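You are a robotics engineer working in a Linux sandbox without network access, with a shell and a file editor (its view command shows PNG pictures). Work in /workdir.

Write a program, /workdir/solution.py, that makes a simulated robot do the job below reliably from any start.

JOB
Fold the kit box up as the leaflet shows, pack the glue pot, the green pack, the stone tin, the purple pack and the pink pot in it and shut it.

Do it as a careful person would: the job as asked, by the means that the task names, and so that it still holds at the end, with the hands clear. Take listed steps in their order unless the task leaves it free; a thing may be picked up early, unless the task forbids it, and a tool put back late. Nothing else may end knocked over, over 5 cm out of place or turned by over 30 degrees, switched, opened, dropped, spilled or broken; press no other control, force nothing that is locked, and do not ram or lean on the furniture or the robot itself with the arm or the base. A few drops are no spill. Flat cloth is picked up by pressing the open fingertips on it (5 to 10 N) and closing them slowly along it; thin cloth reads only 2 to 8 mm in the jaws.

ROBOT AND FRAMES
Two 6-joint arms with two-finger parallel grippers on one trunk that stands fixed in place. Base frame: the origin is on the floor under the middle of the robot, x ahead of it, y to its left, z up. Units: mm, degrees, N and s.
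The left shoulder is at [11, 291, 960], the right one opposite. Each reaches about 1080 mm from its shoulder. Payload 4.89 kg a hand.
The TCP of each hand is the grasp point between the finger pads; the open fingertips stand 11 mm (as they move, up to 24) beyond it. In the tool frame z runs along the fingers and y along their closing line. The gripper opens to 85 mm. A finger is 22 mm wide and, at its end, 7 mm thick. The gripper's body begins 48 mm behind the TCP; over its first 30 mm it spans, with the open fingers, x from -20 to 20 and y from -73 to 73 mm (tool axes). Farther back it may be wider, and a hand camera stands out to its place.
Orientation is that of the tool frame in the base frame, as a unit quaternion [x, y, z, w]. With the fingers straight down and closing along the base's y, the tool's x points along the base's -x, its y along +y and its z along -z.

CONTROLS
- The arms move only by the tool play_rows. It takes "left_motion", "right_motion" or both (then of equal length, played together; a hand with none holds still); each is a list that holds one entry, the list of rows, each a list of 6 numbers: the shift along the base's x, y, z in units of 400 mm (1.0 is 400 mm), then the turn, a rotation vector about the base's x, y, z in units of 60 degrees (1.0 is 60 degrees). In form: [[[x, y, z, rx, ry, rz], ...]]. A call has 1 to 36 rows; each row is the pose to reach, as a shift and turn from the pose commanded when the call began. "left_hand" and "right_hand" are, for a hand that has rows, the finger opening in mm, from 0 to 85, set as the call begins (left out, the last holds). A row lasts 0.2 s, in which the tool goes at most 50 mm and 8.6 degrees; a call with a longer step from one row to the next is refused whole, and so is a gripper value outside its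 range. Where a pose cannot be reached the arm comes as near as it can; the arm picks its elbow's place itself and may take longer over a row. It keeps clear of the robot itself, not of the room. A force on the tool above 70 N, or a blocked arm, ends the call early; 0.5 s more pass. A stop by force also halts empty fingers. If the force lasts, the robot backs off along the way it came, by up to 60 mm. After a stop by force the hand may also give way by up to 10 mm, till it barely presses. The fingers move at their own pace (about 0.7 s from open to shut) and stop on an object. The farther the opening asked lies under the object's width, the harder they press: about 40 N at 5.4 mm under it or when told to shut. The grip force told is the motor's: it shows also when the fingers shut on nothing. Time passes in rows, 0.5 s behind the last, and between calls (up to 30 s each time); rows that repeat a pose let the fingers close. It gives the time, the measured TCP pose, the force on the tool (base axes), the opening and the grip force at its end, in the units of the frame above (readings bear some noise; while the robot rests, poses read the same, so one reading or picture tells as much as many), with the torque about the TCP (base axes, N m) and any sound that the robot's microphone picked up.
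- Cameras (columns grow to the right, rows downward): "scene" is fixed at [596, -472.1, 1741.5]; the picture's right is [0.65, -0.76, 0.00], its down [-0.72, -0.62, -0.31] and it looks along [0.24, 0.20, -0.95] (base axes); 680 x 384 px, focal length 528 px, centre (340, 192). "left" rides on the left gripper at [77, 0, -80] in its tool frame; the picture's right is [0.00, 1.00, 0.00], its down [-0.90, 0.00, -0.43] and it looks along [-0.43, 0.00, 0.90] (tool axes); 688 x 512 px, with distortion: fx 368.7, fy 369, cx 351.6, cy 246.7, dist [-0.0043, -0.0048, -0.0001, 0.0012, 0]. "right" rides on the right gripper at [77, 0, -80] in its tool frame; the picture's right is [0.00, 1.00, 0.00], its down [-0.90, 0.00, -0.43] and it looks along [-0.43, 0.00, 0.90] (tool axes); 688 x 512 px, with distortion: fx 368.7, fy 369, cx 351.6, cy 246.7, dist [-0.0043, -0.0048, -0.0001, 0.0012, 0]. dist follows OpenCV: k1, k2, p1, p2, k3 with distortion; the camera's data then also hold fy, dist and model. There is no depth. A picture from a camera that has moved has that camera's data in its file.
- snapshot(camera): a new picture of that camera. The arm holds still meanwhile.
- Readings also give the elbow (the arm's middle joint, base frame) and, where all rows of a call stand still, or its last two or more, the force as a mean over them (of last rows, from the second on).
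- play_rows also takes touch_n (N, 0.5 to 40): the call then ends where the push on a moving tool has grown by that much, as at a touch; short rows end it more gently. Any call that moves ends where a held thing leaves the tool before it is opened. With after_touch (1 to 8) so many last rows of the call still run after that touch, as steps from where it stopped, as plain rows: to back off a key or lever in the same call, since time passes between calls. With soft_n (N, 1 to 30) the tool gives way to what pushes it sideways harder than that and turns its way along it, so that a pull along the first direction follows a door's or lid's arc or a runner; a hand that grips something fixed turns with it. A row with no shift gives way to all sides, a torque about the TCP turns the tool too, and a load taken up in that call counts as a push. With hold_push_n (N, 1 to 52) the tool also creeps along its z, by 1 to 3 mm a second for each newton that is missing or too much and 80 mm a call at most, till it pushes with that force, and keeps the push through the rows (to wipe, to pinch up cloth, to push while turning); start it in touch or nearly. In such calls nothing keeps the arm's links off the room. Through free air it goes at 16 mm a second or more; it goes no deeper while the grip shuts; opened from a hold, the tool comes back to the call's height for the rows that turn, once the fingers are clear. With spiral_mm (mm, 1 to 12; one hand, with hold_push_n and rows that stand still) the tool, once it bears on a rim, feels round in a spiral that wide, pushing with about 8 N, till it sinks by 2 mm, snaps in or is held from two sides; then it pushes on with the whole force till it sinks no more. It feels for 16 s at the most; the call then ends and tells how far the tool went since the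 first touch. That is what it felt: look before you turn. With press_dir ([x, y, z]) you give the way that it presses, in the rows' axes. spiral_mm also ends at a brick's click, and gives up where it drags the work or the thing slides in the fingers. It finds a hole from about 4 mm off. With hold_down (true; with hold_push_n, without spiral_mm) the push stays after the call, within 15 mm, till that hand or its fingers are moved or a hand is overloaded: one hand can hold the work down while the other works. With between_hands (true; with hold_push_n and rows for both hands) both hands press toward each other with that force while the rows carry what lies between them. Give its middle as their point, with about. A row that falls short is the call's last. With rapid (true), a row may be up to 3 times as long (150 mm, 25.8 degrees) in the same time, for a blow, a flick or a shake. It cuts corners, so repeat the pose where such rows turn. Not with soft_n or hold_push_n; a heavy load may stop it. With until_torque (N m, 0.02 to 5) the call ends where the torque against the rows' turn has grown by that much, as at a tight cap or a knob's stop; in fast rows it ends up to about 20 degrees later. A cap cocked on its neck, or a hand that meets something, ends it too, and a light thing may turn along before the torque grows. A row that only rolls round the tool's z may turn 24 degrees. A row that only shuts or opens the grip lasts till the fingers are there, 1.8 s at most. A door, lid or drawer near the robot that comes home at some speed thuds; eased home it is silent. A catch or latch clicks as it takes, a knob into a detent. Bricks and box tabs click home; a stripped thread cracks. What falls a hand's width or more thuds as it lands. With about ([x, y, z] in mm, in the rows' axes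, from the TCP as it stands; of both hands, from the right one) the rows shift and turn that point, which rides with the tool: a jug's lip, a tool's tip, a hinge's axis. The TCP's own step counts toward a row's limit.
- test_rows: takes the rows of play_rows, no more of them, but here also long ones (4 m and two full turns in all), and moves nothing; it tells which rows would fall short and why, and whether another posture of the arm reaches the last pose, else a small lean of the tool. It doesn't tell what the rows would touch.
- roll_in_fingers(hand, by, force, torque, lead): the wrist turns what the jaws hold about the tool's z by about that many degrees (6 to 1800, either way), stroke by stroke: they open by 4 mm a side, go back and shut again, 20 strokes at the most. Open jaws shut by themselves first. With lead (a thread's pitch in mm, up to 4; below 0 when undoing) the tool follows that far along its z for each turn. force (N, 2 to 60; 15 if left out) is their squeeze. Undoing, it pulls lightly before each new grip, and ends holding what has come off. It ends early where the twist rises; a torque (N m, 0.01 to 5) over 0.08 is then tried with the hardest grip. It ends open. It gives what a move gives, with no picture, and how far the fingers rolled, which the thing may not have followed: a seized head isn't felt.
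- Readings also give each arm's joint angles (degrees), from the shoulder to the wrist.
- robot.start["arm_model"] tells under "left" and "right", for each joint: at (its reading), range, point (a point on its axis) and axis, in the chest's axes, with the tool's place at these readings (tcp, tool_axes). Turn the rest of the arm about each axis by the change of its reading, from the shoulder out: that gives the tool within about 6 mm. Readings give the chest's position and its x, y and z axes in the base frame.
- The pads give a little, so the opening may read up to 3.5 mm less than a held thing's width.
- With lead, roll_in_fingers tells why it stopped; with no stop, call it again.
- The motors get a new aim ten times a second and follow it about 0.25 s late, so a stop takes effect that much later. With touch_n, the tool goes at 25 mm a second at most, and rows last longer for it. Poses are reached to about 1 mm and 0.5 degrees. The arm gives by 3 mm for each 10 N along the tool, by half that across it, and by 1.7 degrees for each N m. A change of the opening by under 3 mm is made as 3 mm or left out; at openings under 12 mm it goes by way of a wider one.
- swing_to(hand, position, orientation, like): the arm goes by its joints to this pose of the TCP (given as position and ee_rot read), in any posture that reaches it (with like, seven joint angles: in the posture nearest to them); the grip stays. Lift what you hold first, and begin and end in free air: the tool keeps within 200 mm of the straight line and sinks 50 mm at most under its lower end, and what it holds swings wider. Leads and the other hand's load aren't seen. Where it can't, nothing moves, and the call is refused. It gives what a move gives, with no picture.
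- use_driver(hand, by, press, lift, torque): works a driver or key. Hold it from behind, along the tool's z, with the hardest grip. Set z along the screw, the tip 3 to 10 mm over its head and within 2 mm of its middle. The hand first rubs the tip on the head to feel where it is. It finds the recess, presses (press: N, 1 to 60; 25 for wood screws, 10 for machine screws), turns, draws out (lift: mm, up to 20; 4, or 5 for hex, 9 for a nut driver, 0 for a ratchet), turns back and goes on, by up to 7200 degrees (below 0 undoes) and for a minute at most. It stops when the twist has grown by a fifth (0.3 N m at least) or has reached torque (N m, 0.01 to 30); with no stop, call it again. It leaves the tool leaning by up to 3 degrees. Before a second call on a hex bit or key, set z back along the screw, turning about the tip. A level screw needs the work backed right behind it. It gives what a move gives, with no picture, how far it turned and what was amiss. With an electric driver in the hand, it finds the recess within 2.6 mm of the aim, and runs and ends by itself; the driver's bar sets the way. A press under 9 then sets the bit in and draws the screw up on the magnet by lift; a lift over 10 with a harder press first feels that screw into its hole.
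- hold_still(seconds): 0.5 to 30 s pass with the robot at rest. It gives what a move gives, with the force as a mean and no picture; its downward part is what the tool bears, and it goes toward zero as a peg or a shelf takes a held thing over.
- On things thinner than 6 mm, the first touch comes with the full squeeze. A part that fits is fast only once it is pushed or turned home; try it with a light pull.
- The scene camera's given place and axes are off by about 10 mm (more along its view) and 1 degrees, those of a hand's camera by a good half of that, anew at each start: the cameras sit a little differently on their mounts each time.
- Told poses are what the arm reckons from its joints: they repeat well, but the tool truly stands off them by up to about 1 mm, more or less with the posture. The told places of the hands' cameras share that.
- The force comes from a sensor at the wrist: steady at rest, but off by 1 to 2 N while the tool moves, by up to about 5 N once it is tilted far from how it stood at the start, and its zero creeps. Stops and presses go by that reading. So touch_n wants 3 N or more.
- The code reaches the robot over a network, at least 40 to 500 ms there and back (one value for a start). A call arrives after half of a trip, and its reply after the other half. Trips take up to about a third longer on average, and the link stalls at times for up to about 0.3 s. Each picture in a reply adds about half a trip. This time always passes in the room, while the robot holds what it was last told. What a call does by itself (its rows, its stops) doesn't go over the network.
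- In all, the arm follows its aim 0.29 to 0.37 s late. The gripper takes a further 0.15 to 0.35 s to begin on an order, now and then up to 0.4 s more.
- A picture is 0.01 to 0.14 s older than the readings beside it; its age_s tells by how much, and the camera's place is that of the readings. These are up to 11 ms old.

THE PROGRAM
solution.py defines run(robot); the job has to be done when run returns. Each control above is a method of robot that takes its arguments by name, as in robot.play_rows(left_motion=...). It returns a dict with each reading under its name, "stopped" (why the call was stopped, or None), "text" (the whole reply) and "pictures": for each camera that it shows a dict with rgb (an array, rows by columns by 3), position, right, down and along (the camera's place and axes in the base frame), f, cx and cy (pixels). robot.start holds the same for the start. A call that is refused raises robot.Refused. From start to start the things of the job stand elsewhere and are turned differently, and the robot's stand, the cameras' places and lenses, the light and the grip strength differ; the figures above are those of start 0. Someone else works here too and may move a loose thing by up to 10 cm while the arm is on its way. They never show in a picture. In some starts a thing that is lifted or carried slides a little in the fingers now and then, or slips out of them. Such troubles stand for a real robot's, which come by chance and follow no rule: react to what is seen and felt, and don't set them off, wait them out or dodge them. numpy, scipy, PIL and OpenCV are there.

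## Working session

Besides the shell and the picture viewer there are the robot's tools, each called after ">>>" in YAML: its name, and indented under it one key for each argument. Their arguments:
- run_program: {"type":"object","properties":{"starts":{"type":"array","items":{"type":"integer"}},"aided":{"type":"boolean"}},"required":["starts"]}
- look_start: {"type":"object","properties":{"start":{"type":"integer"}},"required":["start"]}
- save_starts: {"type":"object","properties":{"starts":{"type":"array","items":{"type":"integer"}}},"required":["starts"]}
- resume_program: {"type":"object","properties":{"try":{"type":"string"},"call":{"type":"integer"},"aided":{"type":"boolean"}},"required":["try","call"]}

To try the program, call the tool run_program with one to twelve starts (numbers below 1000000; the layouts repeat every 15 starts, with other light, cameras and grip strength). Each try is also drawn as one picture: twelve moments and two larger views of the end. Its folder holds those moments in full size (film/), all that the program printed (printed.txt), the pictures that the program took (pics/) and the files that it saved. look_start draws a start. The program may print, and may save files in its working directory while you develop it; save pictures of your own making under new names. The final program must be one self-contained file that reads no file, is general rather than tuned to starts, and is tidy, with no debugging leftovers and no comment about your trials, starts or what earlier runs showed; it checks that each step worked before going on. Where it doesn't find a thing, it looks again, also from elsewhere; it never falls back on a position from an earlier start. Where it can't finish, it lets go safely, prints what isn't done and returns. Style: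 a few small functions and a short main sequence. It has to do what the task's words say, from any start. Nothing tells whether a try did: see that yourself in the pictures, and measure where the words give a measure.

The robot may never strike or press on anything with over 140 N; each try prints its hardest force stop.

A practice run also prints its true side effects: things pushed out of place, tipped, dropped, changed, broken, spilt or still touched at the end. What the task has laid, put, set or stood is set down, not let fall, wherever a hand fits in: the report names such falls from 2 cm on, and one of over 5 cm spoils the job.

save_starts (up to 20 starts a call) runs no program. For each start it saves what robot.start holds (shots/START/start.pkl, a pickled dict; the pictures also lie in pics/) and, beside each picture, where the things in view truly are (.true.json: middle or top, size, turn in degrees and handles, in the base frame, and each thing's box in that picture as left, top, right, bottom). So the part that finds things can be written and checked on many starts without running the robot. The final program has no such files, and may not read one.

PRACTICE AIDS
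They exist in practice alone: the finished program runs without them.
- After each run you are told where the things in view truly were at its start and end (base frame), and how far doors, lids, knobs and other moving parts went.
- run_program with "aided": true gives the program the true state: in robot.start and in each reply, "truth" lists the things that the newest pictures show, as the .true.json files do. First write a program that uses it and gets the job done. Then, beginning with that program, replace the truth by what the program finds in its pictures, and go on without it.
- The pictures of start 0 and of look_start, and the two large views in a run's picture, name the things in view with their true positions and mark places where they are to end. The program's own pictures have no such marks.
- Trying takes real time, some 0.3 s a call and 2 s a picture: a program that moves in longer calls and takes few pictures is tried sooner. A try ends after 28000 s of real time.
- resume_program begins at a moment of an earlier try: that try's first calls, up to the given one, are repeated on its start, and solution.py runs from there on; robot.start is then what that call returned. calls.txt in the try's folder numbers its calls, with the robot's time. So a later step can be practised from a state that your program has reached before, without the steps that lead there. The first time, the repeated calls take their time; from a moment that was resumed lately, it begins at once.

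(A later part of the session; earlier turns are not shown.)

>>> run_program:
  starts: [30,31,32,33,34,35,40,44]
  aided: true

```text
start 30: the program ran to its end; ended at 296 s after 138 calls; force stops 0; side effects: none; picture: runs/036_start30/film.png
truly, at the start (base frame, mm): kit box middle [731.0, -222.0, 741.0], turned -167.0 degrees; glue pot middle [976.0, -88.0, 756.0], turned 174.0 degrees; kit box inside top [731.0, -224.0, 742.0], turned -167.0 degrees; green pack middle [1012.0, -204.0, 750.0], turned -21.0 degrees; stone tin middle [952.0, -333.0, 750.0], turned -36.0 degrees; purple pack middle [1007.0, -447.0, 751.0], turned -92.0 degrees; pink pot middle [1024.0, -365.0, 753.0], turned -96.0 degrees; brown tray middle [730.0, 153.0, 751.0], turned -90.0 degrees; kit box inner wall middle [693.0, -62.0, 741.0], turned to -0.0 degrees (shut 90.0, open 0.0); kit box wall top middle [700.0, -90.0, 741.0], turned to -0.0 degrees (shut 90.0, open 0.0); kit box right front ear middle [597.0, -144.0, 741.0], turned to -0.0 degrees (shut 90.0, open 0.0); kit box front wall middle [706.0, -118.0, 741.0], turned to -0.0 degrees (shut 90.0, open 0.0); kit box right back ear middle [646.0, -351.0, 741.0], turned to 0.0 degrees (shut 90.0, open 0.0); ring stand middle [757.0, 296.0, 763.0], turned 0.0 degrees; kit box right side middle [621.0, -248.0, 741.0], turned to 0.0 degrees (shut 90.0, open 0.0); kit box right lid wing middle [679.0, -453.0, 741.0], turned to 0.0 degrees (shut 90.0, open 0.0)
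truly, at the end (base frame, mm): kit box middle [701.0, -211.0, 741.0], turned -173.0 degrees; glue pot middle [904.0, -134.0, 756.0], turned 167.0 degrees; kit box inside top [701.0, -212.0, 742.0], turned -173.0 degrees; green pack middle [928.0, -225.0, 750.0], turned -20.0 degrees; stone tin middle [952.0, -333.0, 750.0], turned -36.0 degrees; purple pack middle [1007.0, -447.0, 751.0], turned -95.0 degrees; pink pot middle [1024.0, -365.0, 753.0], turned -96.0 degrees; ring stand middle [757.0, 296.0, 763.0], turned 0.0 degrees; kit box left lid wing middle [828.0, -410.0, 741.0], turned to 0.0 degrees (shut 90.0, open 0.0); kit box left back ear middle [825.0, -303.0, 741.0], turned to 0.0 degrees (shut 90.0, open 0.0); brown tray middle [730.0, 153.0, 751.0], turned -90.0 degrees; box leaflet middle [1166.0, -350.0, 873.0], turned -90.0 degrees; kit box left side middle [812.0, -198.0, 741.0], turned to 0.0 degrees (shut 90.0, open 0.0); kit box lid middle [725.0, -419.0, 741.0], turned to 0.0 degrees (shut 90.0, open 0.0); kit box back wall middle [713.0, -317.0, 741.0], turned to -0.0 degrees (shut 90.0, open 0.0); kit box lid flap middle [737.0, -516.0, 741.0], turned to -0.0 degrees (shut 90.0, open 0.0)
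truly, parts that move: kit box inner wall turns from 90 (shut) to 0 (open) degrees: -0 at the start, -0 to -0 on the way, -0 at the end; kit box wall top turns from 90 (shut) to 0 (open) degrees: -0 at the start, -0 to -0 on the way, -0 at the end; kit box right front ear turns from 90 (shut) to 0 (open) degrees: -0 at the start, -0 to -0 on the way, 0 at the end; kit box front wall turns from 90 (shut) to 0 (open) degrees: -0 at the start, -0 to -0 on the way, 0 at the end; kit box right back ear turns from 90 (shut) to 0 (open) degrees: 0 at the start, 0 to 0 on the way, 0 at the end; kit box right side turns from 90 (shut) to 0 (open) degrees: 0 at the start, 0 to 0 on the way, 0 at the end; kit box right lid wing turns from 90 (shut) to 0 (open) degrees: 0 at the start, 0 to 0 on the way, 0 at the end; door turns from 0 (shut) to 100 (open) degrees: 0 at the start, 0 to 0 on the way, 0 at the end
Trouble in the step 'move the glue pot to a better place': it is not in the fingers
Done: move the glue pot to a better place
Done: move the green pack to a better place
Trouble in the step 'move the purple pack to a better place': it is not in the fingers
Trouble in the step 'move the purple pack to a better place': it is not in the fingers
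Trouble in the step 'move the purple pack to a better place': it is not in the fingers
Trouble in the step 'move the purple pack to a better place': it is not in the fingers
Trouble in the step 'move the purple pack to a better place': it is not in the fingers
Not done: move the purple pack to a better place (it did not work in several goes), and all that follows it.

start 31: the program ran to its end; ended at 878 s after 351 calls; force stops 0; side effects: kit box is still touched; stone tin was let fall 4 cm into its place; picture: runs/036_start31/film.png
truly, at the start (base frame, mm): kit box middle [785.0, -156.0, 741.0], turned 172.0 degrees; glue pot middle [944.0, -353.0, 756.0], turned 32.0 degrees; kit box inside top [784.0, -158.0, 742.0], turned 172.0 degrees; green pack middle [914.0, -478.0, 750.0], turned -158.0 degrees; stone tin middle [991.0, -15.0, 750.0], turned 121.0 degrees; purple pack middle [985.0, -139.0, 751.0], turned -157.0 degrees; pink pot middle [981.0, -473.0, 753.0], turned 58.0 degrees; kit box right lid wing middle [654.0, -353.0, 741.0], turned to 0.0 degrees (shut 90.0, open 0.0); kit box right back ear middle [659.0, -246.0, 741.0], turned to 0.0 degrees (shut 90.0, open 0.0); kit box lid middle [756.0, -364.0, 741.0], turned to 0.0 degrees (shut 90.0, open 0.0); kit box lid flap middle [743.0, -461.0, 741.0], turned to 0.0 degrees (shut 90.0, open 0.0); kit box back wall middle [770.0, -262.0, 741.0], turned to -0.0 degrees (shut 90.0, open 0.0); kit box right front ear middle [688.0, -35.0, 741.0], turned to -0.0 degrees (shut 90.0, open 0.0); brown tray middle [730.0, 153.0, 751.0], turned -90.0 degrees; kit box right side middle [673.0, -141.0, 741.0], turned to -0.0 degrees (shut 90.0, open 0.0); kit box left lid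 wing middle [858.0, -381.0, 741.0], turned to 0.0 degrees (shut 90.0, open 0.0)
truly, at the end (base frame, mm): kit box middle [705.0, -212.0, 741.0], turned 177.0 degrees; glue pot middle [944.0, -353.0, 756.0], turned 32.0 degrees; kit box inside top [705.0, -213.0, 742.0], turned 177.0 degrees; green pack middle [908.0, -291.0, 750.0], turned -159.0 degrees; stone tin middle [909.0, -133.0, 750.0], turned 122.0 degrees; purple pack middle [922.0, -205.0, 751.0], turned -158.0 degrees; pink pot middle [983.0, -290.0, 753.0], turned 58.0 degrees; kit box back wall middle [699.0, -319.0, 741.0], turned to 0.0 degrees (shut 90.0, open 0.0); kit box left back ear middle [761.0, -296.0, 770.0], turned to 84.8 degrees (shut 90.0, open 0.0); kit box right back ear middle [641.0, -289.0, 769.0], turned to 84.6 degrees (shut 90.0, open 0.0); kit box left side middle [795.0, -217.0, 767.0], turned to 83.5 degrees (shut 90.0, open 0.0); kit box right side middle [618.0, -207.0, 768.0], turned to 86.3 degrees (shut 90.0, open 0.0); kit box left front ear middle [811.0, -113.0, 766.0], turned to -20.6 degrees (shut 90.0, open 0.0); kit box front wall middle [712.0, -105.0, 741.0], turned to 0.0 degrees (shut 90.0, open 0.0); kit box lid middle [693.0, -421.0, 741.0], turned to -0.0 degrees (shut 90.0, open 0.0); kit box right front ear middle [609.0, -103.0, 766.0], turned to -29.9 degrees (shut 90.0, open 0.0)
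truly, parts that move: kit box right lid wing turns from 90 (shut) to 0 (open) degrees: 0 at the start, 0 to 0.1 on the way, 0.1 at the end; kit box right back ear turns from 90 (shut) to 0 (open) degrees: 0 at the start, -56.7 to 143.3 on the way, 84.6 at the end; kit box lid turns from 90 (shut) to 0 (open) degrees: 0 at the start, 0 to 0 on the way, -0 at the end; kit box lid flap turns from 90 (shut) to 0 (open) degrees: 0 at the start, 0 to 0 on the way, -0 at the end; kit box back wall turns from 90 (shut) to 0 (open) degrees: -0 at the start, -0 to -0 on the way, 0 at the end; kit box right front ear turns from 90 (shut) to 0 (open) degrees: -0 at the start, -56.7 to -0 on the way, -29.9 at the end; kit box right side turns from 90 (shut) to 0 (open) degrees: -0 at the start, -0 to 155.2 on the way, 86.3 at the end; kit box left lid wing turns from 90 (shut) to 0 (open) degrees: 0 at the start, 0 to 0.1 on the way, 0.1 at the end
Done: move the green pack to a better place
Trouble in the step 'move the stone tin to a better place': it is not in the fingers
Done: move the stone tin to a better place
Done: move the purple pack to a better place
Done: move the pink pot to a better place
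Done: raise the far side
Done: raise the near side
Done: fold the back ears in
Trouble in the step 'fold the front ears in': left hand out of reach, approached as far as the arm can
Not done: fold the front ears in (left hand out of reach, approached as far as the arm can), and all that follows it.
The hands could not be drawn back: left hand out of reach, approached as far as the arm can

start 32: the program ran to its end; ended at 626 s after 246 calls; force stops 0; side effects: kit box is still touched; picture: runs/036_start32/film.png
truly, at the start (base frame, mm): kit box middle [739.0, -256.0, 741.0], turned -168.0 degrees; glue pot middle [997.0, -195.0, 756.0], turned -175.0 degrees; kit box inside top [740.0, -257.0, 742.0], turned -168.0 degrees; green pack middle [911.0, -133.0, 750.0], turned -86.0 degrees; stone tin middle [928.0, -232.0, 750.0], turned 154.0 degrees; purple pack middle [977.0, -355.0, 751.0], turned 47.0 degrees; pink pot middle [965.0, -437.0, 753.0], turned -93.0 degrees; brown tray middle [730.0, 103.0, 751.0], turned -90.0 degrees; kit box inner wall middle [705.0, -95.0, 741.0], turned to -0.0 degrees (shut 90.0, open 0.0); kit box right lid wing middle [683.0, -485.0, 741.0], turned to 0.0 degrees (shut 90.0, open 0.0); kit box wall top middle [711.0, -123.0, 741.0], turned to -0.0 degrees (shut 90.0, open 0.0); kit box right back ear middle [651.0, -383.0, 741.0], turned to 0.0 degrees (shut 90.0, open 0.0); kit box right front ear middle [607.0, -174.0, 741.0], turned to -0.0 degrees (shut 90.0, open 0.0); kit box front wall middle [717.0, -151.0, 741.0], turned to -0.0 degrees (shut 90.0, open 0.0); kit box right side middle [629.0, -279.0, 741.0], turned to 0.0 degrees (shut 90.0, open 0.0); ring stand middle [757.0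, 247.0, 763.0], turned 0.0 degrees
truly, at the end (base frame, mm): kit box middle [698.0, -261.0, 741.0], turned -177.0 degrees; glue pot middle [997.0, -195.0, 756.0], turned -175.0 degrees; kit box inside top [698.0, -262.0, 742.0], turned -177.0 degrees; green pack middle [911.0, -133.0, 750.0], turned -86.0 degrees; stone tin middle [934.0, -300.0, 750.0], turned 155.0 degrees; purple pack middle [977.0, -355.0, 751.0], turned 47.0 degrees; pink pot middle [965.0, -437.0, 753.0], turned -93.0 degrees; kit box back wall middle [704.0, -367.0, 741.0], turned to 0.0 degrees (shut 90.0, open 0.0); kit box right back ear middle [643.0, -344.0, 769.0], turned to 84.6 degrees (shut 90.0, open 0.0); kit box left back ear middle [762.0, -338.0, 769.0], turned to 83.2 degrees (shut 90.0, open 0.0); kit box right side middle [610.0, -265.0, 768.0], turned to 85.6 degrees (shut 90.0, open 0.0); kit box left side middle [786.0, -256.0, 768.0], turned to 86.4 degrees (shut 90.0, open 0.0); kit box left front ear middle [796.0, -152.0, 766.0], turned to -30.7 degrees (shut 90.0, open 0.0); kit box front wall middle [693.0, -154.0, 741.0], turned to 0.0 degrees (shut 90.0, open 0.0); kit box lid middle [710.0, -470.0, 741.0], turned to -0.0 degrees (shut 90.0, open 0.0); kit box right front ear middle [590.0, -163.0, 766.0], turned to -29.3 degrees (shut 90.0, open 0.0)
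truly, parts that move: kit box inner wall turns from 90 (shut) to 0 (open) degrees: -0 at the start, -0 to -0 on the way, -0 at the end; kit box right lid wing turns from 90 (shut) to 0 (open) degrees: 0 at the start, 0 to 0.1 on the way, 0.1 at the end; kit box wall top turns from 90 (shut) to 0 (open) degrees: -0 at the start, -0 to -0 on the way, -0 at the end; kit box right back ear turns from 90 (shut) to 0 (open) degrees: 0 at the start, -56 to 143.3 on the way, 84.6 at the end; kit box right front ear turns from 90 (shut) to 0 (open) degrees: -0 at the start, -56 to -0 on the way, -29.3 at the end; kit box front wall turns from 90 (shut) to 0 (open) degrees: -0 at the start, -0 to -0 on the way, 0 at the end; kit box right side turns from 90 (shut) to 0 (open) degrees: 0 at the start, 0 to 155 on the way, 85.6 at the end; kit box lid turns from 90 (shut) to 0 (open) degrees: 0 at the start, 0 to 0 on the way, -0 at the end
Done: raise the far side
Done: raise the near side
Done: fold the back ears in
Trouble in the step 'fold the front ears in': left hand out of reach, approached as far as the arm can
Not done: fold the front ears in (left hand out of reach, approached as far as the arm can), and all that follows it.
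The hands could not be drawn back: left hand out of reach, approached as far as the arm can

start 33: the program ran to its end; ended at 794 s after 329 calls; force stops 0; side effects: kit box is still touched; picture: runs/036_start33/film.png
truly, at the start (base frame, mm): kit box middle [736.0, -182.0, 741.0], turned 153.0 degrees; glue pot middle [965.0, -32.0, 756.0], turned 46.0 degrees; kit box inside top [735.0, -184.0, 742.0], turned 153.0 degrees; green pack middle [975.0, -115.0, 750.0], turned 52.0 degrees; stone tin middle [906.0, -282.0, 750.0], turned -88.0 degrees; purple pack middle [970.0, -288.0, 751.0], turned 150.0 degrees; pink pot middle [944.0, -360.0, 753.0], turned 118.0 degrees; kit box right lid wing middle [548.0, -326.0, 741.0], turned to 0.0 degrees (shut 90.0, open 0.0); kit box lid flap middle [597.0, -457.0, 741.0], turned to 0.0 degrees (shut 90.0, open 0.0); kit box right back ear middle [588.0, -226.0, 741.0], turned to 0.0 degrees (shut 90.0, open 0.0); kit box lid middle [641.0, -369.0, 741.0], turned to -0.0 degrees (shut 90.0, open 0.0); brown tray middle [730.0, 153.0, 751.0], turned -90.0 degrees; kit box back wall middle [688.0, -278.0, 741.0], turned to -0.0 degrees (shut 90.0, open 0.0); kit box right front ear middle [684.0, -36.0, 741.0], turned to -0.0 degrees (shut 90.0, open 0.0); ring stand middle [757.0, 296.0, 763.0], turned 0.0 degrees; kit box right side middle [636.0, -131.0, 741.0], turned to -0.0 degrees (shut 90.0, open 0.0)
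truly, at the end (base frame, mm): kit box middle [718.0, -211.0, 741.0], turned 170.0 degrees; glue pot middle [917.0, -185.0, 756.0], turned 46.0 degrees; kit box inside top [717.0, -212.0, 742.0], turned 170.0 degrees; green pack middle [932.0, -111.0, 750.0], turned 52.0 degrees; stone tin middle [906.0, -282.0, 750.0], turned -88.0 degrees; purple pack middle [970.0, -288.0, 751.0], turned 150.0 degrees; pink pot middle [944.0, -360.0, 753.0], turned 118.0 degrees; kit box back wall middle [699.0, -316.0, 741.0], turned to 0.0 degrees (shut 90.0, open 0.0); kit box left back ear middle [763.0, -301.0, 770.0], turned to 84.1 degrees (shut 90.0, open 0.0); kit box right back ear middle [645.0, -280.0, 769.0], turned to 85.0 degrees (shut 90.0, open 0.0); kit box left side middle [805.0, -226.0, 767.0], turned to 83.8 degrees (shut 90.0, open 0.0); kit box right side middle [631.0, -196.0, 768.0], turned to 85.9 degrees (shut 90.0, open 0.0); kit box left front ear middle [832.0, -124.0, 766.0], turned to -17.5 degrees (shut 90.0, open 0.0); kit box front wall middle [736.0, -106.0, 741.0], turned to 0.0 degrees (shut 90.0, open 0.0); kit box lid middle [681.0, -417.0, 741.0], turned to -0.0 degrees (shut 90.0, open 0.0); kit box wall top middle [741.0, -77.0, 741.0], turned to -0.0 degrees (shut 90.0, open 0.0)
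truly, parts that move: kit box right lid wing turns from 90 (shut) to 0 (open) degrees: 0 at the start, 0 to 0.1 on the way, 0.1 at the end; kit box lid flap turns from 90 (shut) to 0 (open) degrees: 0 at the start, 0 to 0 on the way, -0 at the end; kit box right back ear turns from 90 (shut) to 0 (open) degrees: 0 at the start, -56.9 to 144.1 on the way, 85 at the end; kit box lid turns from 90 (shut) to 0 (open) degrees: -0 at the start, -0 to -0 on the way, -0 at the end; kit box back wall turns from 90 (shut) to 0 (open) degrees: -0 at the start, -0 to -0 on the way, 0 at the end; kit box right front ear turns from 90 (shut) to 0 (open) degrees: -0 at the start, -56.9 to -0 on the way, -30 at the end; kit box right side turns from 90 (shut) to 0 (open) degrees: -0 at the start, -0 to 155.3 on the way, 85.9 at the end; kit box left lid wing turns from 90 (shut) to 0 (open) degrees: 0 at the start, 0 to 0.1 on the way, 0.1 at the end
Done: move the glue pot to a better place
Done: move the green pack to a better place
Done: raise the far side
Done: raise the near side
Done: fold the back ears in
Trouble in the step 'fold the front ears in': left hand out of reach, approached as far as the arm can
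Not done: fold the front ears in (left hand out of reach, approached as far as the arm can), and all that follows it.
The hands could not be drawn back: left hand out of reach, approached as far as the arm can

start 34: the program ran to its end; ended at 469 s after 171 calls; force stops 0; side effects: kit box is still touched; picture: runs/036_start34/film.png
truly, at the start (base frame, mm): kit box middle [796.0, -148.0, 741.0], turned -179.0 degrees; glue pot middle [978.0, -110.0, 756.0], turned -5.0 degrees; kit box inside top [796.0, -150.0, 742.0], turned -179.0 degrees; green pack middle [992.0, -183.0, 750.0], turned -29.0 degrees; stone tin middle [996.0, -259.0, 750.0], turned -61.0 degrees; purple pack middle [1024.0, -17.0, 751.0], turned -59.0 degrees; pink pot middle [962.0, -466.0, 753.0], turned -77.0 degrees; brown tray middle [730.0, 153.0, 751.0], turned -90.0 degrees; ring stand middle [757.0, 296.0, 763.0], turned 0.0 degrees; kit box inner wall middle [793.0, 17.0, 741.0], turned to -0.0 degrees (shut 90.0, open 0.0); kit box right front ear middle [682.0, -43.0, 741.0], turned to -0.0 degrees (shut 90.0, open 0.0); kit box wall top middle [793.0, -12.0, 741.0], turned to -0.0 degrees (shut 90.0, open 0.0); kit box right back ear middle [685.0, -256.0, 741.0], turned to 0.0 degrees (shut 90.0, open 0.0); kit box right lid wing middle [696.0, -363.0, 741.0], turned to 0.0 degrees (shut 90.0, open 0.0); kit box front wall middle [794.0, -41.0, 741.0], turned to -0.0 degrees (shut 90.0, open 0.0); kit box right side middle [683.0, -150.0, 741.0], turned to -0.0 degrees (shut 90.0, open 0.0)
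truly, at the end (base frame, mm): kit box middle [704.0, -210.0, 741.0], turned 179.0 degrees; kit box inside top [704.0, -212.0, 742.0], turned 179.0 degrees; green pack middle [923.0, -206.0, 750.0], turned -29.0 degrees; stone tin middle [996.0, -259.0, 750.0], turned -61.0 degrees; purple pack middle [924.0, -280.0, 751.0], turned -58.0 degrees; pink pot middle [947.0, -386.0, 753.0], turned -78.0 degrees; kit box back wall middle [702.0, -317.0, 741.0], turned to 0.0 degrees (shut 90.0, open 0.0); kit box right back ear middle [643.0, -289.0, 769.0], turned to 84.4 degrees (shut 90.0, open 0.0); kit box left back ear middle [763.0, -292.0, 770.0], turned to 84.4 degrees (shut 90.0, open 0.0); kit box right side middle [616.0, -208.0, 768.0], turned to 86.1 degrees (shut 90.0, open 0.0); kit box left side middle [793.0, -212.0, 768.0], turned to 85.3 degrees (shut 90.0, open 0.0); kit box left front ear middle [807.0, -108.0, 766.0], turned to -23.9 degrees (shut 90.0, open 0.0); kit box front wall middle [707.0, -103.0, 741.0], turned to -0.0 degrees (shut 90.0, open 0.0); kit box lid middle [700.0, -420.0, 741.0], turned to -0.0 degrees (shut 90.0, open 0.0); kit box right front ear middle [604.0, -105.0, 766.0], turned to -31.0 degrees (shut 90.0, open 0.0); kit box wall top middle [707.0, -74.0, 741.0], turned to -0.0 degrees (shut 90.0, open 0.0)
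truly, parts that move: kit box inner wall turns from 90 (shut) to 0 (open) degrees: -0 at the start, -0 to -0 on the way, -0 at the end; kit box right front ear turns from 90 (shut) to 0 (open) degrees: -0 at the start, -58 to -0 on the way, -31 at the end; kit box wall top turns from 90 (shut) to 0 (open) degrees: -0 at the start, -0 to -0 on the way, -0 at the end; kit box right back ear turns from 90 (shut) to 0 (open) degrees: 0 at the start, -58 to 142.7 on the way, 84.4 at the end; kit box right lid wing turns from 90 (shut) to 0 (open) degrees: 0 at the start, 0 to 0.1 on the way, 0.1 at the end; kit box front wall turns from 90 (shut) to 0 (open) degrees: -0 at the start, -0 to -0 on the way, -0 at the end; kit box right side turns from 90 (shut) to 0 (open) degrees: -0 at the start, -0 to 155.6 on the way, 86.1 at the end; kit box lid turns from 90 (shut) to 0 (open) degrees: 0 at the start, 0 to 0 on the way, -0 at the end
Done: move the glue pot to a better place
Done: move the green pack to a better place
Done: move the purple pack to a better place
Done: move the pink pot to a better place
Done: raise the far side
Done: raise the near side
Done: fold the back ears in
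Trouble in the step 'fold the front ears in': left hand out of reach, approached as far as the arm can
Not done: fold the front ears in (left hand out of reach, approached as far as the arm can), and all that follows it.
The hands could not be drawn back: left hand out of reach, approached as far as the arm can

start 35: the program ran to its end; ended at 622 s after 247 calls; force stops 0; side effects: kit box is still touched; picture: runs/036_start35/film.png
truly, at the start (base frame, mm): kit box middle [772.0, -244.0, 741.0], turned 175.0 degrees; glue pot middle [980.0, -159.0, 756.0], turned -105.0 degrees; kit box inside top [772.0, -245.0, 742.0], turned 175.0 degrees; green pack middle [974.0, -265.0, 750.0], turned -84.0 degrees; stone tin middle [1004.0, -399.0, 750.0], turned -106.0 degrees; purple pack middle [838.0, 7.0, 751.0], turned -62.0 degrees; pink pot middle [947.0, -470.0, 753.0], turned 86.0 degrees; kit box right lid wing middle [650.0, -446.0, 741.0], turned to 0.0 degrees (shut 90.0, open 0.0); kit box right back ear middle [651.0, -339.0, 741.0], turned to 0.0 degrees (shut 90.0, open 0.0); kit box lid middle [753.0, -452.0, 741.0], turned to 0.0 degrees (shut 90.0, open 0.0); kit box back wall middle [762.0, -350.0, 741.0], turned to -0.0 degrees (shut 90.0, open 0.0); kit box right side middle [660.0, -233.0, 741.0], turned to -0.0 degrees (shut 90.0, open 0.0); kit box lid flap middle [744.0, -550.0, 741.0], turned to 0.0 degrees (shut 90.0, open 0.0); brown tray middle [730.0, 153.0, 751.0], turned -90.0 degrees; kit box left lid wing middle [855.0, -465.0, 741.0], turned to 0.0 degrees (shut 90.0, open 0.0); kit box right front ear middle [671.0, -127.0, 741.0], turned to -0.0 degrees (shut 90.0, open 0.0)
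truly, at the end (base frame, mm): kit box middle [706.0, -209.0, 741.0], turned 177.0 degrees; glue pot middle [980.0, -159.0, 756.0], turned -105.0 degrees; kit box inside top [706.0, -211.0, 742.0], turned 177.0 degrees; green pack middle [974.0, -265.0, 750.0], turned -84.0 degrees; stone tin middle [1004.0, -399.0, 750.0], turned -106.0 degrees; purple pack middle [953.0, -335.0, 751.0], turned -62.0 degrees; pink pot middle [893.0, -448.0, 753.0], turned 86.0 degrees; kit box back wall middle [701.0, -316.0, 741.0], turned to 0.0 degrees (shut 90.0, open 0.0); kit box right back ear middle [642.0, -287.0, 770.0], turned to 84.0 degrees (shut 90.0, open 0.0); kit box left back ear middle [762.0, -293.0, 770.0], turned to 83.6 degrees (shut 90.0, open 0.0); kit box right side middle [617.0, -205.0, 768.0], turned to 85.5 degrees (shut 90.0, open 0.0); kit box left side middle [794.0, -213.0, 768.0], turned to 84.6 degrees (shut 90.0, open 0.0); kit box left front ear middle [810.0, -109.0, 766.0], turned to -21.4 degrees (shut 90.0, open 0.0); kit box front wall middle [711.0, -102.0, 741.0], turned to 0.0 degrees (shut 90.0, open 0.0); kit box lid middle [696.0, -418.0, 741.0], turned to -0.0 degrees (shut 90.0, open 0.0); kit box right front ear middle [609.0, -101.0, 766.0], turned to -26.6 degrees (shut 90.0, open 0.0)
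truly, parts that move: kit box right lid wing turns from 90 (shut) to 0 (open) degrees: 0 at the start, 0 to 0.1 on the way, 0.1 at the end; kit box right back ear turns from 90 (shut) to 0 (open) degrees: 0 at the start, -51.6 to 142.2 on the way, 84 at the end; kit box lid turns from 90 (shut) to 0 (open) degrees: 0 at the start, 0 to 0 on the way, -0 at the end; kit box back wall turns from 90 (shut) to 0 (open) degrees: -0 at the start, -0 to -0 on the way, 0 at the end; kit box right side turns from 90 (shut) to 0 (open) degrees: -0 at the start, -0 to 153.8 on the way, 85.5 at the end; kit box lid flap turns from 90 (shut) to 0 (open) degrees: 0 at the start, 0 to 0 on the way, 0 at the end; kit box left lid wing turns from 90 (shut) to 0 (open) degrees: 0 at the start, 0 to 0.1 on the way, 0.1 at the end; kit box right front ear turns from 90 (shut) to 0 (open) degrees: -0 at the start, -51.6 to -0 on the way, -26.6 at the end
Done: move the purple pack to a better place
Trouble in the step 'move the pink pot to a better place': it is not in the fingers
Done: move the pink pot to a better place
Done: raise the far side
Done: raise the near side
Done: fold the back ears in
Trouble in the step 'fold the front ears in': left hand out of reach, approached as far as the arm can
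Not done: fold the front ears in (left hand out of reach, approached as far as the arm can), and all that follows it.
The hands could not be drawn back: left hand out of reach, approached as far as the arm can

start 40: the program ran to its end; ended at 1511 s after 574 calls; force stops 0; side effects: kit box on the floor; picture: runs/036_start40/film.png
truly, at the start (base frame, mm): kit box middle [777.0, -263.0, 741.0], turned -158.0 degrees; glue pot middle [941.0, -4.0, 756.0], turned 103.0 degrees; kit box inside top [777.0, -264.0, 742.0], turned -158.0 degrees; green pack middle [992.0, -283.0, 750.0], turned 76.0 degrees; stone tin middle [821.0, -39.0, 750.0], turned -67.0 degrees; purple pack middle [975.0, -107.0, 751.0], turned 5.0 degrees; pink pot middle [1002.0, -207.0, 753.0], turned 132.0 degrees; brown tray middle [730.0, 153.0, 751.0], turned -90.0 degrees; kit box inner wall middle [715.0, -110.0, 741.0], turned to -0.0 degrees (shut 90.0, open 0.0); kit box wall top middle [726.0, -136.0, 741.0], turned to -0.0 degrees (shut 90.0, open 0.0); kit box right side middle [672.0, -305.0, 741.0], turned to -0.0 degrees (shut 90.0, open 0.0); kit box right front ear middle [633.0, -206.0, 741.0], turned to -0.0 degrees (shut 90.0, open 0.0); ring stand middle [757.0, 296.0, 763.0], turned 0.0 degrees; kit box front wall middle [737.0, -163.0, 741.0], turned to -0.0 degrees (shut 90.0, open 0.0); kit box right back ear middle [713.0, -403.0, 741.0], turned to 0.0 degrees (shut 90.0, open 0.0); kit box left front ear middle [841.0, -121.0, 741.0], turned to -0.0 degrees (shut 90.0, open 0.0)
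truly, at the end (base frame, mm): kit box middle [453.0, 243.0, 1.0], turned -143.0 degrees; glue pot middle [910.0, -156.0, 756.0], turned 103.0 degrees; kit box inside top [454.0, 242.0, 3.0], turned -143.0 degrees; green pack middle [992.0, -283.0, 750.0], turned 76.0 degrees; stone tin middle [904.0, -82.0, 750.0], turned -67.0 degrees; purple pack middle [930.0, -226.0, 751.0], turned 4.0 degrees; pink pot middle [918.0, -302.0, 753.0], turned 132.0 degrees; ring stand middle [757.0, 297.0, 763.0], turned 0.0 degrees; brown tray middle [730.0, 152.0, 751.0], turned -90.0 degrees
truly, parts that move: kit box inner wall turns from 90 (shut) to 0 (open) degrees: -0 at the start, -0 to 140.9 on the way, 106.1 at the end; kit box wall top turns from 90 (shut) to 0 (open) degrees: -0 at the start, -0 to 70.7 on the way, 48.6 at the end; kit box right side turns from 90 (shut) to 0 (open) degrees: -0 at the start, -0.1 to 153.6 on the way, 87.9 at the end; kit box right front ear turns from 90 (shut) to 0 (open) degrees: -0 at the start, -50.7 to 141.2 on the way, 86.1 at the end; kit box front wall turns from 90 (shut) to 0 (open) degrees: -0 at the start, -0 to 90.5 on the way, 88.4 at the end; kit box right back ear turns from 90 (shut) to 0 (open) degrees: 0 at the start, -50.7 to 143.3 on the way, 84.4 at the end; kit box left front ear turns from 90 (shut) to 0 (open) degrees: -0 at the start, -48.4 to 141 on the way, 89.5 at the end; kit box left side turns from 90 (shut) to 0 (open) degrees: -0 at the start, -0 to 153 on the way, 88.5 at the end
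Done: move the stone tin to a better place
Done: move the glue pot to a better place
Done: move the purple pack to a better place
Done: move the pink pot to a better place
Done: raise the far side
Done: raise the near side
Done: fold the back ears in
Done: fold the front ears in
Done: crease the inner wall
Done: raise the front wall
Done: lock the front wall
Not done: lock the front wall (the box is not to be seen), and all that follows it.

start 44: the program ran to its end; ended at 514 s after 188 calls; force stops 0; side effects: none; picture: runs/036_start44/film.png
truly, at the start (base frame, mm): kit box middle [750.0, -212.0, 741.0], turned 147.0 degrees; glue pot middle [1012.0, -112.0, 756.0], turned -71.0 degrees; kit box inside top [749.0, -213.0, 742.0], turned 147.0 degrees; green pack middle [985.0, -199.0, 750.0], turned -19.0 degrees; stone tin middle [912.0, -374.0, 750.0], turned -151.0 degrees; purple pack middle [1000.0, -293.0, 751.0], turned 125.0 degrees; pink pot middle [1012.0, -427.0, 753.0], turned -122.0 degrees; kit box right lid wing middle [547.0, -333.0, 741.0], turned to 0.0 degrees (shut 90.0, open 0.0); kit box lid flap middle [581.0, -469.0, 741.0], turned to 0.0 degrees (shut 90.0, open 0.0); kit box right front ear middle [715.0, -61.0, 741.0], turned to -0.0 degrees (shut 90.0, open 0.0); kit box lid middle [635.0, -387.0, 741.0], turned to -0.0 degrees (shut 90.0, open 0.0); brown tray middle [730.0, 153.0, 751.0], turned -90.0 degrees; kit box right back ear middle [598.0, -239.0, 741.0], turned to 0.0 degrees (shut 90.0, open 0.0); kit box right side middle [656.0, -150.0, 741.0], turned to -0.0 degrees (shut 90.0, open 0.0); kit box back wall middle [691.0, -301.0, 741.0], turned to -0.0 degrees (shut 90.0, open 0.0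); kit box left lid wing middle [718.0, -446.0, 741.0], turned to 0.0 degrees (shut 90.0, open 0.0)
truly, at the end (base frame, mm): kit box middle [751.0, -221.0, 741.0], turned 152.0 degrees; glue pot middle [928.0, -286.0, 756.0], turned -72.0 degrees; kit box inside top [751.0, -222.0, 743.0], turned 152.0 degrees; green pack middle [985.0, -199.0, 750.0], turned -19.0 degrees; stone tin middle [912.0, -374.0, 750.0], turned -151.0 degrees; purple pack middle [1000.0, -293.0, 751.0], turned 125.0 degrees; pink pot middle [1012.0, -427.0, 753.0], turned -122.0 degrees; kit box front wall middle [802.0, -126.0, 741.0], turned to 0.0 degrees (shut 90.0, open 0.0); kit box left front ear middle [885.0, -173.0, 767.0], turned to -17.1 degrees (shut 90.0, open 0.0); kit box left side middle [828.0, -262.0, 768.0], turned to 88.4 degrees (shut 90.0, open 0.0); kit box wall top middle [815.0, -101.0, 741.0], turned to -0.0 degrees (shut 90.0, open 0.0); kit box inner wall middle [829.0, -75.0, 741.0], turned to -0.0 degrees (shut 90.0, open 0.0); kit box right front ear middle [703.0, -73.0, 741.0], turned to 0.0 degrees (shut 90.0, open 0.0); kit box right side middle [652.0, -168.0, 741.0], turned to 0.0 degrees (shut 90.0, open 0.0); kit box left back ear middle [786.0, -358.0, 767.0], turned to -17.1 degrees (shut 90.0, open 0.0); kit box back wall middle [701.0, -315.0, 741.0], turned to -0.0 degrees (shut 90.0, open 0.0)
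truly, parts that move: kit box right lid wing turns from 90 (shut) to 0 (open) degrees: 0 at the start, 0 to 0.1 on the way, 0.1 at the end; kit box lid flap turns from 90 (shut) to 0 (open) degrees: 0 at the start, 0 to 0 on the way, -0 at the end; kit box right front ear turns from 90 (shut) to 0 (open) degrees: -0 at the start, -0 to -0 on the way, 0 at the end; kit box lid turns from 90 (shut) to 0 (open) degrees: -0 at the start, -0 to -0 on the way, 0 at the end; kit box right back ear turns from 90 (shut) to 0 (open) degrees: 0 at the start, 0 to 0 on the way, 0 at the end; kit box right side turns from 90 (shut) to 0 (open) degrees: -0 at the start, -0 to -0 on the way, 0 at the end; kit box back wall turns from 90 (shut) to 0 (open) degrees: -0 at the start, -0 to -0 on the way, -0 at the end; kit box left lid wing turns from 90 (shut) to 0 (open) degrees: 0 at the start, 0 to 0 on the way, 0 at the end
Done: move the glue pot to a better place
Done: raise the far side
Trouble in the step 'raise the near side': left hand out of reach, approached as far as the arm can
Not done: raise the near side (left hand out of reach, approached as far as the arm can), and all that follows it.
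The hands could not be drawn back: left hand out of reach, approached as far as the arm can
```

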